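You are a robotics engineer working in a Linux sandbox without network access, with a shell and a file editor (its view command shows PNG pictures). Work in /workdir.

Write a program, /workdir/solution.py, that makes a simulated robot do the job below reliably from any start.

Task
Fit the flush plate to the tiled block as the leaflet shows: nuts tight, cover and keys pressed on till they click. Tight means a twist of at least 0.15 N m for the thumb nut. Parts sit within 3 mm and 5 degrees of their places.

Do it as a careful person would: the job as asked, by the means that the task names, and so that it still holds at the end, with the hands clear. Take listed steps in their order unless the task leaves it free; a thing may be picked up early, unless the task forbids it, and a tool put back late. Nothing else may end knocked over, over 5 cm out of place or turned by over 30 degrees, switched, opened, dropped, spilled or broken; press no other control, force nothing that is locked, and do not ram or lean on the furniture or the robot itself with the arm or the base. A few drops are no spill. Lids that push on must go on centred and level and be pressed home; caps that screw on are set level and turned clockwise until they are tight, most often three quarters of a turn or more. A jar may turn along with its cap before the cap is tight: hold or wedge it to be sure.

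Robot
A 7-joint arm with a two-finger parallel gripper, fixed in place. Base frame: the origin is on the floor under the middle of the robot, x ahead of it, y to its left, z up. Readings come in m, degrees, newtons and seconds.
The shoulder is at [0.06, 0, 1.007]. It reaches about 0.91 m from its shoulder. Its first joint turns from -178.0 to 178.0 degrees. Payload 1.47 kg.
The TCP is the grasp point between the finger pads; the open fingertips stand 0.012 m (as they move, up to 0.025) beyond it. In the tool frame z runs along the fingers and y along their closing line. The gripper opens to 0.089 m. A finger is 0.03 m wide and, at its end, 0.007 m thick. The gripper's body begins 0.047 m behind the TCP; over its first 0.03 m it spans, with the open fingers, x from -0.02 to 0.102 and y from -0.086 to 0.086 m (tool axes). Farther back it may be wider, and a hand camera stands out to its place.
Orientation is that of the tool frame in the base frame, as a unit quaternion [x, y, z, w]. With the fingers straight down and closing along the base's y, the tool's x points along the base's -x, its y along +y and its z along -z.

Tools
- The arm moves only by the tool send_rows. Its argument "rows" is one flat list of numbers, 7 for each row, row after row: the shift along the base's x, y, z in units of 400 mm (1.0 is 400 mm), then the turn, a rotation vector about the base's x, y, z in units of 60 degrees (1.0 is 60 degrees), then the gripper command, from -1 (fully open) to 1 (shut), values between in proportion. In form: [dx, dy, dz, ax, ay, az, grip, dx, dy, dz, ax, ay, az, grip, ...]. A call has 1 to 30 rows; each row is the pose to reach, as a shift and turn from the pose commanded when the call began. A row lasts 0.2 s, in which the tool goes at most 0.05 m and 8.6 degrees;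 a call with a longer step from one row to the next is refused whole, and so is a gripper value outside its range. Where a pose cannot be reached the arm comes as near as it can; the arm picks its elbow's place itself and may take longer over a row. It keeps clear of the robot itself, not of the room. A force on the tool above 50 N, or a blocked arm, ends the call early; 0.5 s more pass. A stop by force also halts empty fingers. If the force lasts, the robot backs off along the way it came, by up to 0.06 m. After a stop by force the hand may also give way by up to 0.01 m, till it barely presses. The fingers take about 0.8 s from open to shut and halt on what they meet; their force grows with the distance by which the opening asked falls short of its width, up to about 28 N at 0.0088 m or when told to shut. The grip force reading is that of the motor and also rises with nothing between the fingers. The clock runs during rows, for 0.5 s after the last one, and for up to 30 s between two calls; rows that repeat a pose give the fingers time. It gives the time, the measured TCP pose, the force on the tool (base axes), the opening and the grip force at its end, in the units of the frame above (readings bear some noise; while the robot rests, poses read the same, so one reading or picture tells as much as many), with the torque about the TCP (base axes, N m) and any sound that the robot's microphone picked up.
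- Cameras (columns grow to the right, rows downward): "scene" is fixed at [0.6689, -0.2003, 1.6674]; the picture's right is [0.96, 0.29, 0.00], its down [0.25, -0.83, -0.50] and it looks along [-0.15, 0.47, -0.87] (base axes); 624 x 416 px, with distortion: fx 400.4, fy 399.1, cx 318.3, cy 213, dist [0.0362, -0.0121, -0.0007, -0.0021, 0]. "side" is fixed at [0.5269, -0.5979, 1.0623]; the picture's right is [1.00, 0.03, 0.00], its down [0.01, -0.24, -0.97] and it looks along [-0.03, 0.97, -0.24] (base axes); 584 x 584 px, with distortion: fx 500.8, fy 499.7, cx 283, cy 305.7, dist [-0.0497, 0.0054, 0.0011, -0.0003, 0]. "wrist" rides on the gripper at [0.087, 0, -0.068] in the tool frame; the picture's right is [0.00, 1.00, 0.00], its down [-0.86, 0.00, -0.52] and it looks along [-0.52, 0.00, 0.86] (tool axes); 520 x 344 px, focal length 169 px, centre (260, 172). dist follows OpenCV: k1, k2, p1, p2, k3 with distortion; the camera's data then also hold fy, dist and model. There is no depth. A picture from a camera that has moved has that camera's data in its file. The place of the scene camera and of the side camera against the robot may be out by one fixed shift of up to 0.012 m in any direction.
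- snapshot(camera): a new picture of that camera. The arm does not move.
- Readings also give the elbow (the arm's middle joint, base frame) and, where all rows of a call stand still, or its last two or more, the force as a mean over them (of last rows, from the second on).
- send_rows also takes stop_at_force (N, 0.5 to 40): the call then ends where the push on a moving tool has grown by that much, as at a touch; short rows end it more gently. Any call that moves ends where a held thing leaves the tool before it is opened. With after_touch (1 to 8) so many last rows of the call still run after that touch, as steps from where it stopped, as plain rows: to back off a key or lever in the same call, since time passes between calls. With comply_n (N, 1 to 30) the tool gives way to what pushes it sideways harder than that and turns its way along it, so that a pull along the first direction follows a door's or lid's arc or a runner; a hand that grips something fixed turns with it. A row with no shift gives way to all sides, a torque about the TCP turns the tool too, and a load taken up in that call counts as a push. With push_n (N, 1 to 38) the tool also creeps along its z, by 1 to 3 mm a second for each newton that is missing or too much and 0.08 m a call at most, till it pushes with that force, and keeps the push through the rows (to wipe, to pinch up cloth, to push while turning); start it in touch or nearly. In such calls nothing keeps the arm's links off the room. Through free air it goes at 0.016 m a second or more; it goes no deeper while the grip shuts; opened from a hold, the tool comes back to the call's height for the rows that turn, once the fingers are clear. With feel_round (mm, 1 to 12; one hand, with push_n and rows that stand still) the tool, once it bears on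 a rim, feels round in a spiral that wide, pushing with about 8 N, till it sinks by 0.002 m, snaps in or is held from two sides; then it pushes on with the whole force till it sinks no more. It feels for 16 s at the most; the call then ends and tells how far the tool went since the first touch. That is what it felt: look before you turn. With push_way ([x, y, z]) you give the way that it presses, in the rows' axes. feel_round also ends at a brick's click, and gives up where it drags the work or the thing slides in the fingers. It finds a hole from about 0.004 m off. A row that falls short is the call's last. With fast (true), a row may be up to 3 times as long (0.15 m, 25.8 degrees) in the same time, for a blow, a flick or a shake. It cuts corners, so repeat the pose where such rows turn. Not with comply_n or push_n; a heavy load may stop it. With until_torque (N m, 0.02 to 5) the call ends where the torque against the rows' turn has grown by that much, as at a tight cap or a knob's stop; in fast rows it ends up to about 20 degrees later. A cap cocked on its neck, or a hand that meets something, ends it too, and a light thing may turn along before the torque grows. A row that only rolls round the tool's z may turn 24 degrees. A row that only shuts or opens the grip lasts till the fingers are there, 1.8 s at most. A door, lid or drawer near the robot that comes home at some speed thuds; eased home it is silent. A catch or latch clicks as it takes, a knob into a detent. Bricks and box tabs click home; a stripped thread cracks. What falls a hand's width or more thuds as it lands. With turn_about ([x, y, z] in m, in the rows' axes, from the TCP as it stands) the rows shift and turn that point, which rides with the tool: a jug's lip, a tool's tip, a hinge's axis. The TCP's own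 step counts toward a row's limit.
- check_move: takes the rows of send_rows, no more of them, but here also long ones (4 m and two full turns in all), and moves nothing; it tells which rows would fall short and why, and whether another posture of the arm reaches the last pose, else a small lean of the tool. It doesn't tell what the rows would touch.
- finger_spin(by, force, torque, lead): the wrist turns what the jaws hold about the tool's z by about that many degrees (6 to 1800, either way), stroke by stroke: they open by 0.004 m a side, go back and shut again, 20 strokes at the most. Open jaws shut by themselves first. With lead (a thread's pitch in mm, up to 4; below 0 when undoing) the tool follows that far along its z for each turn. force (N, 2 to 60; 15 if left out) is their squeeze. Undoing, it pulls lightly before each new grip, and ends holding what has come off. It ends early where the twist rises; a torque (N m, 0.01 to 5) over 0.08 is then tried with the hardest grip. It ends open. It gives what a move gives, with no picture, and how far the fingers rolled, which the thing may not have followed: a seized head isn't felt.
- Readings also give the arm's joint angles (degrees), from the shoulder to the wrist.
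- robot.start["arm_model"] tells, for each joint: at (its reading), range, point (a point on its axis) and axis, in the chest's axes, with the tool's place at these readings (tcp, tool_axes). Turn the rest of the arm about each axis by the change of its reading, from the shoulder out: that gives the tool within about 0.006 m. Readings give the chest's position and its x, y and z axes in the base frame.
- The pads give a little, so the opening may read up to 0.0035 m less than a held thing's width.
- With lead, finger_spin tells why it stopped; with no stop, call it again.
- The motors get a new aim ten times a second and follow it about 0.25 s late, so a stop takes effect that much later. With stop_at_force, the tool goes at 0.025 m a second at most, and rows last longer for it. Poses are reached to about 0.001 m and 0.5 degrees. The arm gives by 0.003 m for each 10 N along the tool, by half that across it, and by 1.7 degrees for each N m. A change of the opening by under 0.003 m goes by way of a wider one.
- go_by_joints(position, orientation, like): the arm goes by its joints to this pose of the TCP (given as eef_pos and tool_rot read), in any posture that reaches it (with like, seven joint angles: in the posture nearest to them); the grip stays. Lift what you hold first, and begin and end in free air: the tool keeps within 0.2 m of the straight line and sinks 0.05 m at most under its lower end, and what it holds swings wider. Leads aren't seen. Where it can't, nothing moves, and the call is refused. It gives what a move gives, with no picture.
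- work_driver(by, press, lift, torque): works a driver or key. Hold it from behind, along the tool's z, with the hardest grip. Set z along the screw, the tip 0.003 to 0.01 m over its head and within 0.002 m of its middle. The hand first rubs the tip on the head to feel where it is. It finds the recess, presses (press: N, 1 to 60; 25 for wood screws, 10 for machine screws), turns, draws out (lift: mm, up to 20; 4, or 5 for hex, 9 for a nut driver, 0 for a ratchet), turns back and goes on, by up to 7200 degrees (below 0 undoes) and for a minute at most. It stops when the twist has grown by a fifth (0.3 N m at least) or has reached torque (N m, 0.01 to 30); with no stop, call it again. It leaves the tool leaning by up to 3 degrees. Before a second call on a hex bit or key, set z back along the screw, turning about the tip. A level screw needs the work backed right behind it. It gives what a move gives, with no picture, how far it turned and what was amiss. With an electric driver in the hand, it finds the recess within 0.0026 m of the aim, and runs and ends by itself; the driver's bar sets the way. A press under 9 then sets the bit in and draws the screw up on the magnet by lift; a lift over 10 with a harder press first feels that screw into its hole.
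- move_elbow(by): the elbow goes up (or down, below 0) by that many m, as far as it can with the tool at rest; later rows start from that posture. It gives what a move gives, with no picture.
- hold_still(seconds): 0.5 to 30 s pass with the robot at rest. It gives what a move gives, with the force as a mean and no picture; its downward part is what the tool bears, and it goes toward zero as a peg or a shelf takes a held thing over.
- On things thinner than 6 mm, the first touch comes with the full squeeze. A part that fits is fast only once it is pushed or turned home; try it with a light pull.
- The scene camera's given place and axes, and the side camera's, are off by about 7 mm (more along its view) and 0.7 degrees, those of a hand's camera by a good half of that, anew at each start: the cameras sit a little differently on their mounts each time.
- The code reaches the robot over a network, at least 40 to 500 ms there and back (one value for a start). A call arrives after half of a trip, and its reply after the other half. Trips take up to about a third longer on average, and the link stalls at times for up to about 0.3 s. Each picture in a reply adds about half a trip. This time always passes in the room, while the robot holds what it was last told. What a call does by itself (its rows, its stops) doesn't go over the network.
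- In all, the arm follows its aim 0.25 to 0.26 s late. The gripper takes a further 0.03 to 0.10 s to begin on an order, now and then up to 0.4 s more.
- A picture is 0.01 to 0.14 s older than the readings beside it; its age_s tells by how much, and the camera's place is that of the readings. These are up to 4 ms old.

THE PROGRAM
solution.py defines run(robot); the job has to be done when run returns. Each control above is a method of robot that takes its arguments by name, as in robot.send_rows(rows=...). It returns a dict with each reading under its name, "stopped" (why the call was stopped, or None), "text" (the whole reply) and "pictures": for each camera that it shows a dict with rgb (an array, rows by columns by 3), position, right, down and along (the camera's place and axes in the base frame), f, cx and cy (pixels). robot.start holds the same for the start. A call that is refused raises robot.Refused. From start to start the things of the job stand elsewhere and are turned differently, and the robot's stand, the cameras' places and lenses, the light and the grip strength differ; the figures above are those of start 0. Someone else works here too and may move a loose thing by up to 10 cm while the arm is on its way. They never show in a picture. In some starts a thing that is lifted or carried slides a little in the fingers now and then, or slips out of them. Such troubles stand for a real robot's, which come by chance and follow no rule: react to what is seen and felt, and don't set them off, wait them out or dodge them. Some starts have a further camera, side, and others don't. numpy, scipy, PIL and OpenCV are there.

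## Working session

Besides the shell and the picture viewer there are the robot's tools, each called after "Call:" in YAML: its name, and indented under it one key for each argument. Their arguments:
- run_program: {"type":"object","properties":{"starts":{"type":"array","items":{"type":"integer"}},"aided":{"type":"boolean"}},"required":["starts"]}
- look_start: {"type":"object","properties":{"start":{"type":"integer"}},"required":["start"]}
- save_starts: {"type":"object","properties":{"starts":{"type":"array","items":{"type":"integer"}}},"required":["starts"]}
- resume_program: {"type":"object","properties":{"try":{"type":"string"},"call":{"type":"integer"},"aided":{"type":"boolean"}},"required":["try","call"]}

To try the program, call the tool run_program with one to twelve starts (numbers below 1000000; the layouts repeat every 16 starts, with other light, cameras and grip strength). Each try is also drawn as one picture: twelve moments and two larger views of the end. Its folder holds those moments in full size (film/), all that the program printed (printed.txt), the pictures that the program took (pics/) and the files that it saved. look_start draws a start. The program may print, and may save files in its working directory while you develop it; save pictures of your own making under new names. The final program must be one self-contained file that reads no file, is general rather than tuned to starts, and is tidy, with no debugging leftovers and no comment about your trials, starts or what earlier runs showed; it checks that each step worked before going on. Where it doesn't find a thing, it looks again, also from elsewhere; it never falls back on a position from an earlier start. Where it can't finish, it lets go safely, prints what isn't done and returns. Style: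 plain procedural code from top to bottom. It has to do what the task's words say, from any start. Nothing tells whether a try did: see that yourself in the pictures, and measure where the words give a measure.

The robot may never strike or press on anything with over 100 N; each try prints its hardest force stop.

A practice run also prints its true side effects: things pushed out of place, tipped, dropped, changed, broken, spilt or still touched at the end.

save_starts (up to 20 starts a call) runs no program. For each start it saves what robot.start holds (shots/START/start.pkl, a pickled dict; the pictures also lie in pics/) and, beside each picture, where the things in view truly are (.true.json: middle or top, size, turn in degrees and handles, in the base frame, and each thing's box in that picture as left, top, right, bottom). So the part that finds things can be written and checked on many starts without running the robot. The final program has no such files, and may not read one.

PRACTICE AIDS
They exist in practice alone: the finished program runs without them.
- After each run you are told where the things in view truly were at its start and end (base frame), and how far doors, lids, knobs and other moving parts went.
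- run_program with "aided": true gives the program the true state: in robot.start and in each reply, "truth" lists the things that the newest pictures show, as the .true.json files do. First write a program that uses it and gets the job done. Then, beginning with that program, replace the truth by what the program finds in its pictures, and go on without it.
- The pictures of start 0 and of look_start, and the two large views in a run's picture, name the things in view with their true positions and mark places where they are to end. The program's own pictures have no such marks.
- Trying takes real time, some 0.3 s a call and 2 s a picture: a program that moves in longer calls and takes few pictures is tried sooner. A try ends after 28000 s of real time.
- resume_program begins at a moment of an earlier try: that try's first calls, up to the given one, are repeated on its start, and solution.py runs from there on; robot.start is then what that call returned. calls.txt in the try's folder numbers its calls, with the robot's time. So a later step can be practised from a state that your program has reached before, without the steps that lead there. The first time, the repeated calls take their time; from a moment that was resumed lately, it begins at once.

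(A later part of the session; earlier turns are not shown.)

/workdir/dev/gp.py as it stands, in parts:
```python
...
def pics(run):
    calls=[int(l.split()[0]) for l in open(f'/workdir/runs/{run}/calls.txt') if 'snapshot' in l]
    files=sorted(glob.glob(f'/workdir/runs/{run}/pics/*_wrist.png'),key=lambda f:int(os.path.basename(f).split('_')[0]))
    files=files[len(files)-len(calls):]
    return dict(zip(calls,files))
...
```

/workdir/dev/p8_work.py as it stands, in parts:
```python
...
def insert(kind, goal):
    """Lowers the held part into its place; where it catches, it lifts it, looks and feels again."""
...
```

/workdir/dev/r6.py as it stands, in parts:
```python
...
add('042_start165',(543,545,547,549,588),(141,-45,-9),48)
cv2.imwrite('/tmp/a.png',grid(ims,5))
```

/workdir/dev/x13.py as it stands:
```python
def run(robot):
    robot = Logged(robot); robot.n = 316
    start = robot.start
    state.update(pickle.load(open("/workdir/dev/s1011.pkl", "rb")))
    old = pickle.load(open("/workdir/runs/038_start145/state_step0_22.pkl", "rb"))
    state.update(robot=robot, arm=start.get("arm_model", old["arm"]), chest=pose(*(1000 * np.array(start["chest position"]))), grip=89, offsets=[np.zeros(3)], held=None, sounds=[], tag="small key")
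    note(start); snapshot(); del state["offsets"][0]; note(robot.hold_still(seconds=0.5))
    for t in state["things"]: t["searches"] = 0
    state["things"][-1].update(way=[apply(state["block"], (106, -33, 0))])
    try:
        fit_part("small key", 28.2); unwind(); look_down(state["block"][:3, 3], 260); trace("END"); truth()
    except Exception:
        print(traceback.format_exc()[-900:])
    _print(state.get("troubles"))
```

Call:
run_program:
  starts: [2012,2013,2014,2015,2016,2017,2018,2019,2020,2021,2022,2023]
  aided: false

```text
start 2012: the program ran to its end; ended at 1162 s after 403 calls; force stops 0; side effects: none; picture: runs/045_start2012/film.png
truly, at the start (base frame, m): rocker middle [0.263, 0.318, 0.748], turned 170.0 degrees; push rod middle [0.783, 0.067, 0.747], turned 92.0 degrees; rocker middle [0.076, 0.478, 0.748], turned 33.0 degrees; push rod middle [0.751, 0.023, 0.747], turned 89.0 degrees; guide plate middle [0.156, 0.56, 0.754], turned -44.0 degrees; mounting frame middle [0.297, 0.621, 0.753], turned -44.0 degrees; thumb nut middle [0.719, 0.013, 0.745], turned -77.0 degrees; thumb nut middle [0.414, 0.139, 0.745], turned -120.0 degrees; cover plate middle [0.693, 0.198, 0.758], turned -45.0 degrees; large flush key middle [0.382, 0.225, 0.748], turned 169.0 degrees; small flush key middle [0.532, 0.032, 0.748], turned 36.0 degrees; tiled block middle [0.456, 0.378, 0.769], turned -45.0 degrees; rocker board middle [0.254, 0.577, 0.744], turned -44.0 degrees; key board middle [0.651, 0.156, 0.758], turned -45.0 degrees; flush plate leaflet middle [0.598, 0.661, 0.873], turned -50.0 degrees
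truly, at the end (base frame, m): rocker middle [0.446, 0.404, 0.768], turned -45.0 degrees; push rod middle [0.438, 0.397, 0.779], turned -1.0 degrees; rocker middle [0.482, 0.367, 0.768], turned -45.0 degrees; push rod middle [0.475, 0.36, 0.779], turned 83.0 degrees; guide plate middle [0.456, 0.378, 0.789], turned -45.0 degrees; mounting frame middle [0.456, 0.379, 0.793], turned 135.0 degrees; thumb nut middle [0.514, 0.32, 0.795], turned -21.0 degrees; thumb nut middle [0.398, 0.436, 0.795], turned 73.0 degrees; cover plate middle [0.456, 0.378, 0.798], turned -45.0 degrees; large flush key middle [0.436, 0.399, 0.808], turned 135.0 degrees; small flush key middle [0.476, 0.358, 0.808], turned -46.0 degrees; tiled block middle [0.456, 0.378, 0.769], turned -45.0 degrees; key board middle [0.645, 0.161, 0.758], turned -47.0 degrees; flush plate leaflet middle [0.598, 0.661, 0.873], turned -50.0 degrees; rocker board middle [0.254, 0.577, 0.744], turned -44.0 degrees
The flush plate is fitted.

start 2013: the program ran to its end; ended at 1588 s after 785 calls; force stops 0; side effects: none; picture: runs/045_start2013/film.png
truly, at the start (base frame, m): rocker middle [0.333, 0.458, 0.754], turned 74.0 degrees; push rod middle [0.694, 0.323, 0.752], turned -128.0 degrees; rocker middle [0.168, 0.464, 0.748], turned 61.0 degrees; push rod middle [0.564, 0.22, 0.747], turned 130.0 degrees; guide plate middle [0.217, 0.565, 0.754], turned -42.0 degrees; mounting frame middle [0.357, 0.632, 0.753], turned -42.0 degrees; thumb nut middle [0.737, -0.063, 0.745], turned 134.0 degrees; thumb nut middle [0.887, 0.069, 0.745], turned -102.0 degrees; cover plate middle [0.764, 0.198, 0.758], turned -45.0 degrees; large flush key middle [0.36, 0.334, 0.748],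 turned 147.0 degrees; small flush key middle [0.653, 0.104, 0.754], turned -45.0 degrees; tiled block middle [0.527, 0.378, 0.769], turned -45.0 degrees
truly, at the end (base frame, m): rocker middle [0.516, 0.404, 0.768], turned -45.0 degrees; push rod middle [0.694, 0.323, 0.752], turned -128.0 degrees; rocker middle [0.553, 0.367, 0.768], turned -44.0 degrees; push rod middle [0.564, 0.22, 0.747], turned 130.0 degrees; guide plate middle [0.527, 0.378, 0.789], turned -45.0 degrees; mounting frame middle [0.527, 0.378, 0.793], turned 135.0 degrees; thumb nut middle [0.737, -0.063, 0.745], turned 134.0 degrees; thumb nut middle [0.388, 0.446, 0.751], turned -90.0 degrees; cover plate middle [0.764, 0.198, 0.758], turned -45.0 degrees; large flush key middle [0.36, 0.334, 0.748], turned 147.0 degrees; small flush key middle [0.653, 0.104, 0.754], turned -45.0 degrees; tiled block middle [0.527, 0.378, 0.769], turned -45.0 degrees; key board middle [0.721, 0.156, 0.758], turned -45.0 degrees; flush plate leaflet middle [0.742, 0.588, 0.873], turned -51.0 degrees; rocker board middle [0.315, 0.586, 0.744], turned -42.0 degrees; teal mailer right front ear middle [0.64, 0.375, 0.483], turned to -0.0 degrees (shut 90.0, open 0.0)
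truly, parts that move: teal mailer front wall turns from 90 (shut) to 0 (open) degrees: 0 at the start, 0 to 0 on the way, 0 at the end; teal mailer right front ear turns from 90 (shut) to 0 (open) degrees: -0 at the start, -0 to -0 on the way, -0 at the end; teal mailer left front ear turns from 90 (shut) to 0 (open) degrees: -0 at the start, -0 to -0 on the way, -0 at the end; teal mailer left outer wall turns from 90 (shut) to 0 (open) degrees: 0 at the start, 0 to 0 on the way, 0 at the end; teal mailer left inner wall turns from 90 (shut) to 0 (open) degrees: 0 at the start, 0 to 0 on the way, 0 at the end; teal mailer right inner wall turns from 90 (shut) to 0 (open) degrees: 0 at the start, 0 to 0 on the way, 0 at the end
Stopped: the nut was not found. Not done: nut, nut, red rod, blue rod, cover, large key, small key.

start 2014: the program ran to its end; ended at 925 s after 384 calls; force stops 0; side effects: none; picture: runs/045_start2014/film.png
truly, at the start (base frame, m): rocker middle [0.328, -0.185, 0.748], turned -158.0 degrees; push rod middle [0.305, -0.585, 0.747], turned -143.0 degrees; rocker middle [0.346, 0.045, 0.754], turned 73.0 degrees; push rod middle [0.427, -0.52, 0.753], turned 151.0 degrees; guide plate middle [0.355, 0.15, 0.754], turned -85.0 degrees; mounting frame middle [0.502, 0.104, 0.753], turned -85.0 degrees; thumb nut middle [0.363, -0.649, 0.745], turned 113.0 degrees; thumb nut middle [0.518, -0.693, 0.745], turned -49.0 degrees; cover plate middle [0.53, -0.5, 0.758], turned -90.0 degrees; large flush key middle [0.385, -0.412, 0.754], turned -90.0 degrees; small flush key middle [0.315, -0.275, 0.748], turned 94.0 degrees; tiled block middle [0.49, -0.205, 0.769], turned -90.0 degrees; rocker board middle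 [0.44, 0.099, 0.744], turned -85.0 degrees; flush plate leaflet middle [0.79, -0.228, 0.873], turned -83.0 degrees; key board middle [0.47, -0.5, 0.758], turned -90.0 degrees
truly, at the end (base frame, m): rocker middle [0.5, -0.179, 0.768], turned -90.0 degrees; push rod middle [0.49, -0.18, 0.779], turned 86.0 degrees; rocker middle [0.501, -0.231, 0.768], turned -90.0 degrees; push rod middle [0.489, -0.231, 0.779], turned 154.0 degrees; guide plate middle [0.49, -0.205, 0.789], turned -90.0 degrees; mounting frame middle [0.489, -0.205, 0.793], turned 90.0 degrees; thumb nut middle [0.49, -0.123, 0.795], turned 178.0 degrees; thumb nut middle [0.49, -0.287, 0.795], turned -43.0 degrees; cover plate middle [0.49, -0.205, 0.798], turned -90.0 degrees; large flush key middle [0.49, -0.176, 0.808], turned -90.0 degrees; small flush key middle [0.49, -0.233, 0.808], turned 90.0 degrees; tiled block middle [0.49, -0.205, 0.769], turned -90.0 degrees; key board middle [0.47, -0.5, 0.758], turned -90.0 degrees; flush plate leaflet middle [0.79, -0.228, 0.873], turned -83.0 degrees; rocker board middle [0.44, 0.099, 0.744], turned -85.0 degrees
The flush plate is fitted.

start 2015: the program ran to its end; ended at 996 s after 371 calls; force stops 0; side effects: none; picture: runs/045_start2015/film.png
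truly, at the start (base frame, m): rocker middle [0.288, 0.229, 0.748], turned 157.0 degrees; push rod middle [0.561, 0.102, 0.753], turned -83.0 degrees; rocker middle [0.187, 0.377, 0.754], turned -177.0 degrees; push rod middle [0.45, 0.013, 0.747], turned -103.0 degrees; guide plate middle [0.108, 0.479, 0.754], turned -41.0 degrees; mounting frame middle [0.246, 0.549, 0.753], turned -41.0 degrees; thumb nut middle [0.513, 0.11, 0.751], turned 71.0 degrees; thumb nut middle [0.554, -0.069, 0.745], turned 15.0 degrees; cover plate middle [0.702, 0.133, 0.758], turned -46.0 degrees; large flush key middle [0.821, -0.035, 0.748], turned -65.0 degrees; small flush key middle [0.735, -0.145, 0.748], turned -48.0 degrees; key board middle [0.659, 0.091, 0.758], turned -46.0 degrees; tiled block middle [0.456, 0.308, 0.769], turned -45.0 degrees
truly, at the end (base frame, m): rocker middle [0.445, 0.333, 0.768], turned -45.0 degrees; push rod middle [0.438, 0.326, 0.779], turned 33.0 degrees; rocker middle [0.482, 0.296, 0.768], turned -45.0 degrees; push rod middle [0.475, 0.289, 0.779], turned -153.0 degrees; guide plate middle [0.456, 0.308, 0.789], turned -45.0 degrees; mounting frame middle [0.456, 0.308, 0.793], turned 135.0 degrees; thumb nut middle [0.398, 0.365, 0.795], turned 117.0 degrees; thumb nut middle [0.514, 0.25, 0.795], turned 8.0 degrees; cover plate middle [0.456, 0.308, 0.798], turned -45.0 degrees; large flush key middle [0.436, 0.328, 0.808], turned -45.0 degrees; small flush key middle [0.476, 0.288, 0.808], turned -45.0 degrees; tiled block middle [0.456, 0.308, 0.769], turned -45.0 degrees; key board middle [0.659, 0.091, 0.758], turned -46.0 degrees; flush plate leaflet middle [0.705, 0.482, 0.873], turned -44.0 degrees; rocker board middle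 [0.205, 0.502, 0.744], turned -41.0 degrees
The flush plate is fitted.

start 2016: the program ran to its end; ended at 746 s after 300 calls; force stops 0; side effects: none; picture: runs/045_start2016/film.png
truly, at the start (base frame, m): rocker middle [0.312, 0.517, 0.754], turned -143.0 degrees; push rod middle [0.778, 0.007, 0.747], turned -49.0 degrees; rocker middle [0.314, 0.367, 0.748], turned -150.0 degrees; push rod middle [0.7, -0.053, 0.747], turned -172.0 degrees; guide plate middle [0.177, 0.606, 0.754], turned -48.0 degrees; mounting frame middle [0.322, 0.659, 0.753], turned -48.0 degrees; thumb nut middle [0.839, 0.133, 0.745], turned -125.0 degrees; thumb nut middle [0.478, 0.161, 0.745], turned -78.0 degrees; cover plate middle [0.728, 0.233, 0.758], turned -45.0 degrees; large flush key middle [0.413, 0.263, 0.748], turned -126.0 degrees; small flush key middle [0.664, 0.067, 0.754], turned 81.0 degrees; tiled block middle [0.491, 0.414, 0.769], turned -45.0 degrees; rocker board middle [0.276, 0.618, 0.744], turned -48.0 degrees
truly, at the end (base frame, m): rocker middle [0.517, 0.403, 0.768], turned -45.0 degrees; push rod middle [0.474, 0.431, 0.779], turned 30.0 degrees; rocker middle [0.481, 0.439, 0.768], turned -45.0 degrees; push rod middle [0.51, 0.394, 0.779], turned -150.0 degrees; guide plate middle [0.492, 0.413, 0.789], turned -45.0 degrees; mounting frame middle [0.492, 0.413, 0.793], turned 135.0 degrees; thumb nut middle [0.549, 0.356, 0.795], turned -69.0 degrees; thumb nut middle [0.433, 0.472, 0.795], turned -85.0 degrees; cover plate middle [0.491, 0.414, 0.798], turned -45.0 degrees; large flush key middle [0.471, 0.434, 0.808], turned -45.0 degrees; small flush key middle [0.511, 0.394, 0.808], turned -45.0 degrees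; tiled block middle [0.491, 0.414, 0.769], turned -45.0 degrees; key board middle [0.686, 0.191, 0.758], turned -45.0 degrees; flush plate leaflet middle [0.676, 0.655, 0.873], turned -48.0 degrees; rocker board middle [0.276, 0.618, 0.744], turned -48.0 degrees
The flush plate is fitted.

start 2017: the program ran to its end; ended at 730 s after 327 calls; force stops 0; side effects: none; picture: runs/045_start2017/film.png
truly, at the start (base frame, m): rocker middle [0.319, 0.096, 0.748], turned -179.0 degrees; push rod middle [0.381, -0.4, 0.753], turned -8.0 degrees; rocker middle [0.349, -0.029, 0.748], turned -7.0 degrees; push rod middle [0.297, -0.569, 0.747], turned -79.0 degrees; guide plate middle [0.393, 0.24, 0.754], turned -88.0 degrees; mounting frame middle [0.538, 0.187, 0.753], turned -88.0 degrees; thumb nut middle [0.297, -0.365, 0.745], turned 27.0 degrees; thumb nut middle [0.377, -0.359, 0.751], turned 20.0 degrees; cover plate middle [0.53, -0.4, 0.758], turned -90.0 degrees; large flush key middle [0.334, -0.196, 0.748], turned -35.0 degrees; small flush key middle [0.546, -0.594, 0.748], turned -113.0 degrees; tiled block middle [0.49, -0.105, 0.769], turned -90.0 degrees; rocker board middle [0.476, 0.185, 0.744], turned -88.0 degrees
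truly, at the end (base frame, m): rocker middle [0.5, -0.131, 0.768], turned -89.0 degrees; push rod middle [0.491, -0.079, 0.779], turned -14.0 degrees; rocker middle [0.5, -0.079, 0.768], turned -90.0 degrees; push rod middle [0.491, -0.131, 0.779], turned 105.0 degrees; guide plate middle [0.49, -0.105, 0.789], turned -90.0 degrees; mounting frame middle [0.491, -0.105, 0.793], turned 90.0 degrees; thumb nut middle [0.49, -0.187, 0.795], turned 36.0 degrees; thumb nut middle [0.49, -0.023, 0.795], turned 28.0 degrees; cover plate middle [0.49, -0.105, 0.798], turned -90.0 degrees; large flush key middle [0.49, -0.076, 0.808], turned -90.0 degrees; small flush key middle [0.49, -0.133, 0.808], turned 90.0 degrees; tiled block middle [0.49, -0.105, 0.769], turned -90.0 degrees; key board middle [0.47, -0.4, 0.758], turned -90.0 degrees; flush plate leaflet middle [0.79, -0.159, 0.873], turned -95.0 degrees; rocker board middle [0.476, 0.185, 0.744], turned -88.0 degrees
The flush plate is fitted.

start 2018: the program ran to its end; ended at 829 s after 350 calls; force stops 0; side effects: none; picture: runs/045_start2018/film.png
truly, at the start (base frame, m): rocker middle [0.145, 0.494, 0.748], turned 10.0 degrees; push rod middle [0.593, 0.12, 0.753], turned 169.0 degrees; rocker middle [0.272, 0.431, 0.748], turned 86.0 degrees; push rod middle [0.494, 0.122, 0.747], turned 115.0 degrees; guide plate middle [0.117, 0.645, 0.754], turned -45.0 degrees; mounting frame middle [0.259, 0.704, 0.753], turned -45.0 degrees; thumb nut middle [0.398, 0.234, 0.745], turned 176.0 degrees; thumb nut middle [0.57, 0.084, 0.745], turned -67.0 degrees; cover plate middle [0.693, 0.269, 0.758], turned -45.0 degrees; large flush key middle [0.528, 0.228, 0.754], turned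 -45.0 degrees; small flush key middle [0.582, 0.175, 0.754], turned -45.0 degrees; tiled block middle [0.456, 0.449, 0.769], turned -45.0 degrees; key board middle [0.651, 0.226, 0.758], turned -45.0 degrees
truly, at the end (base frame, m): rocker middle [0.483, 0.438, 0.768], turned -45.0 degrees; push rod middle [0.438, 0.466, 0.779], turned 142.0 degrees; rocker middle [0.445, 0.474, 0.768], turned -45.0 degrees; push rod middle [0.475, 0.43, 0.779], turned -139.0 degrees; guide plate middle [0.456, 0.448, 0.789], turned -45.0 degrees; mounting frame middle [0.455, 0.449, 0.793], turned -45.0 degrees; thumb nut middle [0.398, 0.507, 0.795], turned 168.0 degrees; thumb nut middle [0.514, 0.391, 0.795], turned -106.0 degrees; cover plate middle [0.456, 0.449, 0.798], turned -45.0 degrees; large flush key middle [0.436, 0.469, 0.808], turned -45.0 degrees; small flush key middle [0.476, 0.429, 0.808], turned 135.0 degrees; tiled block middle [0.456, 0.449, 0.769], turned -45.0 degrees; key board middle [0.651, 0.226, 0.758], turned -45.0 degrees; flush plate leaflet middle [0.659, 0.676, 0.873], turned -55.0 degrees; rocker board middle [0.215, 0.66, 0.744], turned -45.0 degrees
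truly, parts that move: teal mailer front wall turns from 90 (shut) to 0 (open) degrees: 0 at the start, 0 to 0 on the way, 0 at the end; teal mailer right front ear turns from 90 (shut) to 0 (open) degrees: -0 at the start, -0 to -0 on the way, -0 at the end; teal mailer left front ear turns from 90 (shut) to 0 (open) degrees: -0 at the start, -0 to -0 on the way, -0 at the end
The flush plate is fitted.

start 2019: the program ran to its end; ended at 816 s after 320 calls; force stops 0; side effects: none; picture: runs/045_start2019/film.png
truly, at the start (base frame, m): rocker middle [0.264, 0.457, 0.754], turned 128.0 degrees; push rod middle [0.71, 0.008, 0.747], turned -40.0 degrees; rocker middle [0.306, 0.333, 0.748], turned -91.0 degrees; push rod middle [0.777, 0.004, 0.747], turned 149.0 degrees; guide plate middle [0.161, 0.602, 0.754], turned -47.0 degrees; mounting frame middle [0.305, 0.658, 0.753], turned -47.0 degrees; thumb nut middle [0.442, 0.188, 0.745], turned -89.0 degrees; thumb nut middle [0.565, 0.074, 0.745], turned -118.0 degrees; cover plate middle [0.728, 0.233, 0.758], turned -45.0 degrees; large flush key middle [0.564, 0.193, 0.754], turned -45.0 degrees; small flush key middle [0.624, 0.109, 0.754], turned 87.0 degrees; rocker board middle [0.259, 0.615, 0.744], turned -47.0 degrees
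truly, at the end (base frame, m): rocker middle [0.518, 0.402, 0.768], turned -45.0 degrees; push rod middle [0.473, 0.432, 0.779], turned 43.0 degrees; rocker middle [0.481, 0.44, 0.768], turned -45.0 degrees; push rod middle [0.51, 0.394, 0.779], turned -133.0 degrees; guide plate middle [0.492, 0.413, 0.789], turned -45.0 degrees; mounting frame middle [0.491, 0.413, 0.793], turned 135.0 degrees; thumb nut middle [0.433, 0.472, 0.795], turned -89.0 degrees; thumb nut middle [0.549, 0.355, 0.795], turned -115.0 degrees; cover plate middle [0.491, 0.414, 0.798], turned -45.0 degrees; large flush key middle [0.471, 0.434, 0.808], turned -45.0 degrees; small flush key middle [0.511, 0.394, 0.808], turned -45.0 degrees; tiled block middle [0.491, 0.414, 0.769], turned -45.0 degrees; key board middle [0.686, 0.191, 0.758], turned -45.0 degrees; flush plate leaflet middle [0.753, 0.582, 0.873], turned -41.0 degrees; rocker board middle [0.259, 0.615, 0.744], turned -47.0 degrees
truly, parts that move: teal mailer front wall turns from 90 (shut) to 0 (open) degrees: 0 at the start, 0 to 0 on the way, 0 at the end; teal mailer right front ear turns from 90 (shut) to 0 (open) degrees: -0 at the start, -0 to -0 on the way, -0 at the end; teal mailer left front ear turns from 90 (shut) to 0 (open) degrees: -0 at the start, -0 to -0 on the way, -0 at the end; teal mailer left outer wall turns from 90 (shut) to 0 (open) degrees: 0 at the start, 0 to 0 on the way, 0 at the end; teal mailer left inner wall turns from 90 (shut) to 0 (open) degrees: 0 at the start, 0 to 0 on the way, 0 at the end; teal mailer right inner wall turns from 90 (shut) to 0 (open) degrees: 0 at the start, 0 to 0 on the way, 0 at the end; teal mailer right outer wall turns from 90 (shut) to 0 (open) degrees: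 0 at the start, 0 to 0 on the way, 0 at the end
The flush plate is fitted.

start 2020: the program ran to its end; ended at 791 s after 336 calls; force stops 0; side effects: none; picture: runs/045_start2020/film.png
truly, at the start (base frame, m): rocker middle [0.266, 0.402, 0.754], turned -46.0 degrees; push rod middle [0.785, -0.089, 0.747], turned 14.0 degrees; rocker middle [0.43, 0.176, 0.748], turned -11.0 degrees; push rod middle [0.696, -0.012, 0.753], turned 38.0 degrees; guide plate middle [0.191, 0.479, 0.754], turned -46.0 degrees; mounting frame middle [0.335, 0.536, 0.753], turned -46.0 degrees; thumb nut middle [0.533, 0.017, 0.745], turned -136.0 degrees; thumb nut middle [0.823, -0.024, 0.745], turned 43.0 degrees; cover plate middle [0.764, 0.127, 0.758], turned -45.0 degrees; large flush key middle [0.503, 0.11, 0.748], turned -56.0 degrees; small flush key middle [0.653, 0.033, 0.754], turned -45.0 degrees
truly, at the end (base frame, m): rocker middle [0.552, 0.297, 0.768], turned -45.0 degrees; push rod middle [0.508, 0.327, 0.779], turned 52.0 degrees; rocker middle [0.515, 0.333, 0.768], turned -45.0 degrees; push rod middle [0.546, 0.29, 0.779], turned -150.0 degrees; guide plate middle [0.527, 0.308, 0.789], turned -45.0 degrees; mounting frame middle [0.527, 0.308, 0.793], turned 135.0 degrees; thumb nut middle [0.469, 0.366, 0.795], turned -146.0 degrees; thumb nut middle [0.585, 0.25, 0.795], turned 84.0 degrees; cover plate middle [0.527, 0.308, 0.798], turned -45.0 degrees; large flush key middle [0.506, 0.328, 0.808], turned -46.0 degrees; small flush key middle [0.547, 0.288, 0.808], turned -45.0 degrees; tiled block middle [0.527, 0.308, 0.769], turned -45.0 degrees; key board middle [0.721, 0.085, 0.758], turned -45.0 degrees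; flush plate leaflet middle [0.807, 0.453, 0.873], turned -44.0 degrees; rocker board middle [0.29, 0.493, 0.744], turned -46.0 degrees
The flush plate is fitted.

start 2021: the program ran to its end; ended at 801 s after 359 calls; force stops 0; side effects: none; picture: runs/045_start2021/film.png
truly, at the start (base frame, m): rocker middle [0.281, 0.279, 0.748], turned 126.0 degrees; push rod middle [0.739, -0.025, 0.747], turned -106.0 degrees; rocker middle [0.045, 0.454, 0.748], turned 48.0 degrees; push rod middle [0.46, 0.124, 0.753], turned 12.0 degrees; guide plate middle [0.11, 0.535, 0.754], turned -47.0 degrees; mounting frame middle [0.254, 0.589, 0.753], turned -47.0 degrees; thumb nut middle [0.676, -0.133, 0.745], turned -178.0 degrees; thumb nut middle [0.571, -0.022, 0.751], turned -157.0 degrees; cover plate middle [0.654, 0.159, 0.758], turned -46.0 degrees; large flush key middle [0.555, 0.075, 0.754], turned 4.0 degrees; small flush key middle [0.33, 0.221, 0.748], turned 147.0 degrees; rocker board middle [0.209, 0.547, 0.744], turned -47.0 degrees; tiled block middle [0.421, 0.343, 0.769], turned -45.0 degrees
truly, at the end (base frame, m): rocker middle [0.41, 0.369, 0.768], turned -45.0 degrees; rocker middle [0.446, 0.332, 0.768], turned -45.0 degrees; push rod middle [0.439, 0.325, 0.779], turned -150.0 degrees; guide plate middle [0.421, 0.342, 0.789], turned -45.0 degrees; mounting frame middle [0.422, 0.343, 0.793], turned 135.0 degrees; thumb nut middle [0.479, 0.285, 0.795], turned -134.0 degrees; thumb nut middle [0.363, 0.401, 0.795], turned -105.0 degrees; cover plate middle [0.421, 0.343, 0.798], turned -45.0 degrees; large flush key middle [0.4, 0.363, 0.808], turned 135.0 degrees; small flush key middle [0.441, 0.323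, 0.808], turned 136.0 degrees; tiled block middle [0.421, 0.343, 0.769], turned -45.0 degrees; key board middle [0.611, 0.117, 0.758], turned -46.0 degrees; flush plate leaflet middle [0.639, 0.553, 0.873], turned -52.0 degrees; rocker board middle [0.209, 0.547, 0.744], turned -47.0 degrees
The flush plate is fitted.

start 2022: the program ran to its end; ended at 819 s after 344 calls; force stops 0; side effects: none; picture: runs/045_start2022/film.png
truly, at the start (base frame, m): rocker middle [0.306, 0.364, 0.748], turned 34.0 degrees; push rod middle [0.566, 0.038, 0.747], turned -136.0 degrees; rocker middle [0.306, 0.501, 0.754], turned -31.0 degrees; push rod middle [0.521, 0.141, 0.75], turned -71.0 degrees; guide plate middle [0.18, 0.609, 0.754], turned -50.0 degrees; mounting frame middle [0.327, 0.657, 0.753], turned -50.0 degrees; thumb nut middle [0.681, -0.063, 0.745], turned -129.0 degrees; thumb nut middle [0.813, 0.029, 0.745], turned -172.0 degrees; cover plate middle [0.728, 0.233, 0.758], turned -45.0 degrees; large flush key middle [0.412, 0.271, 0.748], turned 170.0 degrees; small flush key middle [0.617, 0.139, 0.754], turned -45.0 degrees; key board middle [0.686, 0.191, 0.758], turned -45.0 degrees
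truly, at the end (base frame, m): rocker middle [0.517, 0.402, 0.768], turned -45.0 degrees; push rod middle [0.473, 0.432, 0.779], turned 42.0 degrees; rocker middle [0.48, 0.439, 0.768], turned -45.0 degrees; push rod middle [0.51, 0.395, 0.779], turned -151.0 degrees; guide plate middle [0.492, 0.413, 0.789], turned -45.0 degrees; mounting frame middle [0.492, 0.413, 0.793], turned 135.0 degrees; thumb nut middle [0.549, 0.356, 0.795], turned 35.0 degrees; thumb nut middle [0.433, 0.472, 0.795], turned -104.0 degrees; cover plate middle [0.491, 0.414, 0.798], turned -45.0 degrees; large flush key middle [0.471, 0.434, 0.808], turned 135.0 degrees; small flush key middle [0.511, 0.394, 0.808], turned -45.0 degrees; tiled block middle [0.491, 0.414, 0.769], turned -45.0 degrees; key board middle [0.686, 0.191, 0.758], turned -45.0 degrees; flush plate leaflet middle [0.703, 0.626, 0.873], turned -45.0 degrees; rocker board middle [0.28, 0.617, 0.744], turned -50.0 degrees
The flush plate is fitted.

start 2023: the program ran to its end; ended at 712 s after 295 calls; force stops 0; side effects: none; picture: runs/045_start2023/film.png
truly, at the start (base frame, m): rocker middle [0.235, 0.316, 0.748], turned -123.0 degrees; push rod middle [0.539, 0.003, 0.747], turned 9.0 degrees; rocker middle [0.34, 0.266, 0.748], turned 158.0 degrees; push rod middle [0.627, -0.078, 0.747], turned 45.0 degrees; guide plate middle [0.186, 0.524, 0.754], turned -46.0 degrees; mounting frame middle [0.329, 0.581, 0.753], turned -46.0 degrees; thumb nut middle [0.719, -0.13, 0.745], turned -130.0 degrees; thumb nut middle [0.884, 0.016, 0.745], turned -24.0 degrees; cover plate middle [0.728, 0.163, 0.758], turned -45.0 degrees; large flush key middle [0.592, 0.087, 0.754],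 turned 137.0 degrees; small flush key middle [0.457, 0.168, 0.748], turned 39.0 degrees; tiled block middle [0.491, 0.343, 0.769], turned -45.0 degrees; key board middle [0.686, 0.12, 0.758], turned -45.0 degrees
truly, at the end (base frame, m): rocker middle [0.518, 0.331, 0.768], turned -45.0 degrees; push rod middle [0.474, 0.361, 0.779], turned 39.0 degrees; rocker middle [0.48, 0.369, 0.768], turned -45.0 degrees; push rod middle [0.511, 0.325, 0.779], turned -151.0 degrees; guide plate middle [0.492, 0.343, 0.789], turned -45.0 degrees; mounting frame middle [0.492, 0.343, 0.793], turned 135.0 degrees; thumb nut middle [0.549, 0.285, 0.795], turned -136.0 degrees; thumb nut middle [0.433, 0.401, 0.795], turned 25.0 degrees; cover plate middle [0.491, 0.343, 0.798], turned -45.0 degrees; large flush key middle [0.471, 0.363, 0.808], turned 135.0 degrees; small flush key middle [0.511, 0.323, 0.808], turned -45.0 degrees; tiled block middle [0.491, 0.343, 0.769], turned -45.0 degrees; key board middle [0.686, 0.12, 0.758], turned -45.0 degrees; flush plate leaflet middle [0.695, 0.568, 0.873], turned -43.0 degrees; rocker board middle [0.285, 0.539, 0.744], turned -46.0 degrees
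The flush plate is fitted.
```

```bash
cd /workdir; md5sum solution.py; ls runs/045_start2013 runs/045_start2013/film; ls runs/045_start2013/pics | wc -l; cat dev/gp.py; wc -l runs/045_start2013/calls.txt; sed -n 1,5p runs/045_start2013/calls.txt | cut -c1-300
```

```text
339e05cac04ee65165b2b5d905946668  solution.py
runs/045_start2013:
calls.txt
film
film.png
pics
printed.txt
solution.py

runs/045_start2013/film:
00_0s.png
01_59s.png
02_97s.png
03_154s.png
04_218s.png
05_346s.png
06_506s.png
07_787s.png
08_921s.png
09_1146s.png
10_1348s.png
11_1588s.png
660
import cv2, json, numpy as np, glob, os, re
def pics(run):
    calls=[int(l.split()[0]) for l in open(f'/workdir/runs/{run}/calls.txt') if 'snapshot' in l]
    files=sorted(glob.glob(f'/workdir/runs/{run}/pics/*_wrist.png'),key=lambda f:int(os.path.basename(f).split('_')[0]))
    files=files[len(files)-len(calls):]
    return dict(zip(calls,files))
def pic(f):
    c=json.load(open(f[:-3]+'json')); c['rgb']=cv2.imread(f)[...,::-1].copy(); return c
def crop(f,P,r=45,s=3.5,label=''):
    im=cv2.imread(f); c=json.load(open(f[:-3]+'json'))
    d=np.array(P)-np.array(c['position']); z=d@np.array(c['along']); u=c['cx']+c['f']*(d@np.array(c['right']))/z; v=c['cy']+c['f']*(d@np.array(c['down']))/z
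    im=cv2.copyMakeBorder(im,200,200,200,200,cv2.BORDER_CONSTANT)
    u,v=int(np.clip(u,-100,600))+200,int(np.clip(v,-100,440))+200
    t=cv2.resize(im[v-r:v+r,u-r:u+r],None,fx=s,fy=s,interpolation=cv2.INTER_CUBIC)
    cv2.putText(t,str(label),(4,16),0,0.6,(0,255,255),2); return t
785 runs/045_start2013/calls.txt
1 6.2 s go_by_joints
2 6.4 s snapshot
3 8.2 s send_rows
4 8.4 s snapshot
5 10.7 s send_rows
```

View /workdir/runs/045_start2013/film.png

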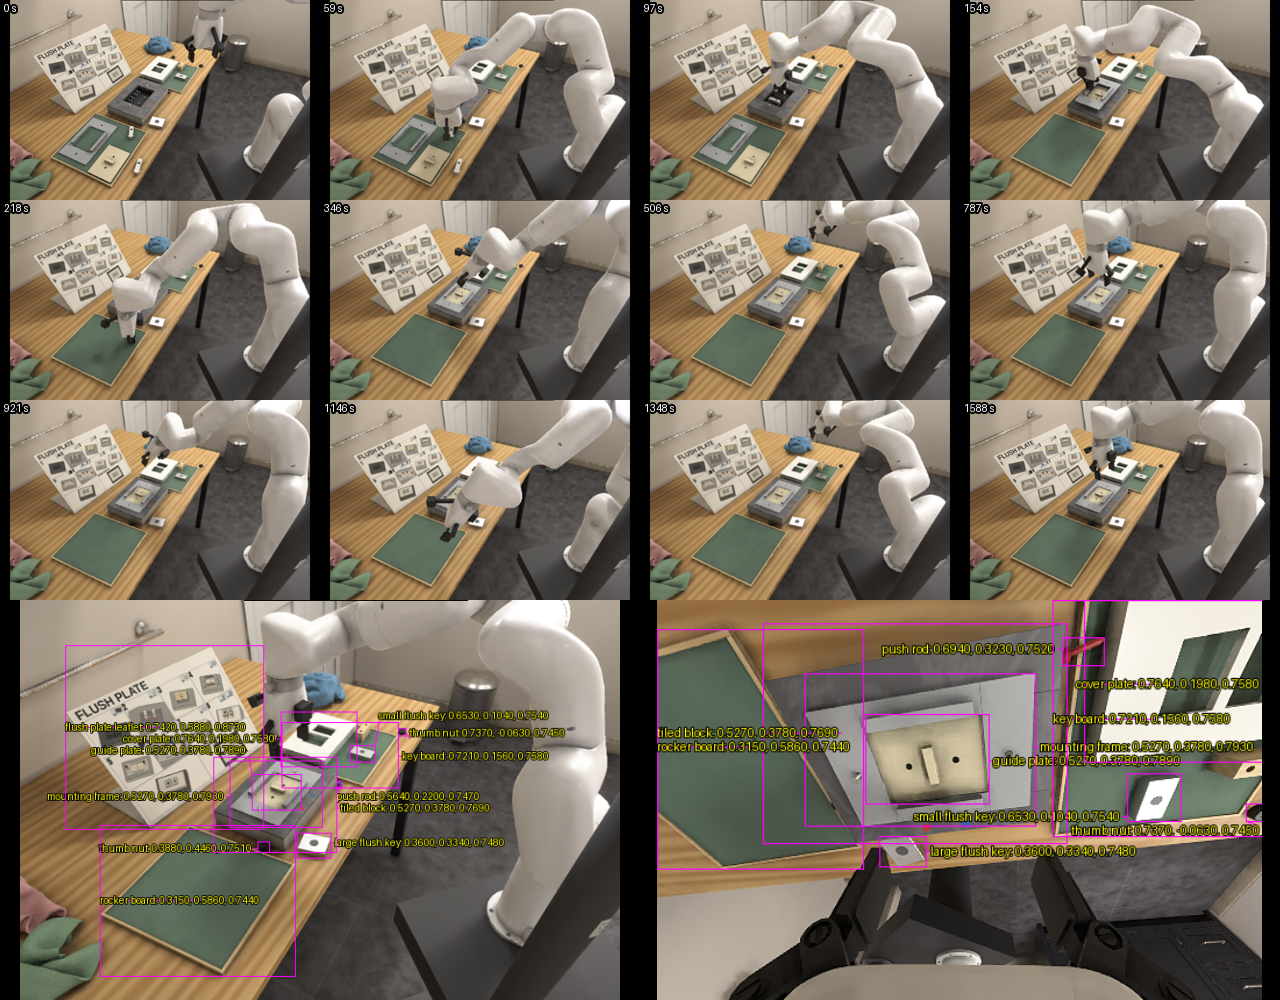

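```bash
cd /workdir; awk '$2>150 && $2<330' runs/045_start2013/calls.txt | tr '\n' ';' | sed 's/send_rows/R/g; s/snapshot/SNAP/g; s/go_by_joints/J/g; s/ s / /g'; echo; rm -f /tmp/a.png; cd dev; cat > /tmp/v.py <<'E'
import sys; sys.path.insert(0,'/workdir/dev')
from gp import *
P=pics('045_start2013')
T={int(l.split()[0]):float(l.split()[1]) for l in open('/workdir/runs/045_start2013/calls.txt')}
ks=[k for k in P if 150<T[k]<300]
tiles=[]
for k in ks[:24]:
    im=cv2.imread(P[k]); im=cv2.resize(im,None,fx=0.62,fy=0.62,interpolation=cv2.INTER_AREA); cv2.putText(im,f'{k} {T[k]}',(4,16),0,0.6,(0,255,255),2); tiles.append(im)
while len(tiles)%4: tiles.append(tiles[0]*0)
cv2.imwrite('/tmp/a.png',np.vstack([np.hstack(tiles[i:i+4]) for i in range(0,len(tiles),4)]))
E
python3 /tmp/v.py
```

```text
100 153.5 R;101 153.7 SNAP;102 154.7 J;103 157.0 R;104 158.1 R;105 159.0 J;106 159.9 R;107 160.0 SNAP;108 164.0 R;109 164.1 SNAP;110 167.2 R;111 167.3 SNAP;112 174.8 R;113 174.9 SNAP;114 181.9 R;115 183.0 J;116 184.7 R;117 186.2 R;118 187.3 R;119 194.1 R;120 195.7 R;121 198.1 R;122 199.1 R;123 200.1 J;124 201.0 R;125 202.9 R;126 204.9 J;127 206.8 R;128 207.0 SNAP;129 209.0 R;130 209.2 SNAP;131 211.7 R;132 212.6 R;133 212.8 SNAP;134 214.1 R;135 215.0 J;136 216.7 R;137 217.9 R;138 218.1 SNAP;139 219.3 R;140 222.1 R;141 223.3 hold_still;142 224.5 R;143 226.0 R;144 227.7 R;145 227.8 SNAP;146 230.2 R;147 230.4 SNAP;148 234.5 R;149 234.6 SNAP;150 237.0 R;151 237.2 SNAP;152 241.3 R;153 241.4 SNAP;154 243.4 R;155 243.6 SNAP;156 246.4 R;157 246.6 SNAP;158 249.3 R;159 249.5 SNAP;160 258.7 R;161 258.8 SNAP;162 261.7 R;163 261.9 SNAP;164 264.2 R;165 264.4 SNAP;166 266.1 R;167 266.3 SNAP;168 267.8 R;169 268.0 SNAP;170 270.7 R;171 270.9 SNAP;172 273.6 R;173 273.8 SNAP;174 295.6 R;175 295.8 SNAP;176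 298.3 R;177 298.5 SNAP;178 301.5 hold_still;179 302.4 R;180 304.0 R;181 306.4 R;182 306.6 SNAP;183 308.8 R;184 309.0 SNAP;185 312.1 R;186 312.2 SNAP;187 317.3 R;188 317.4 SNAP;189 319.8 R;190 320.0 SNAP;191 324.2 R;192 324.4 SNAP;193 326.4 R;194 326.6 SNAP;195 328.6 R;196 328.8 SNAP;
```

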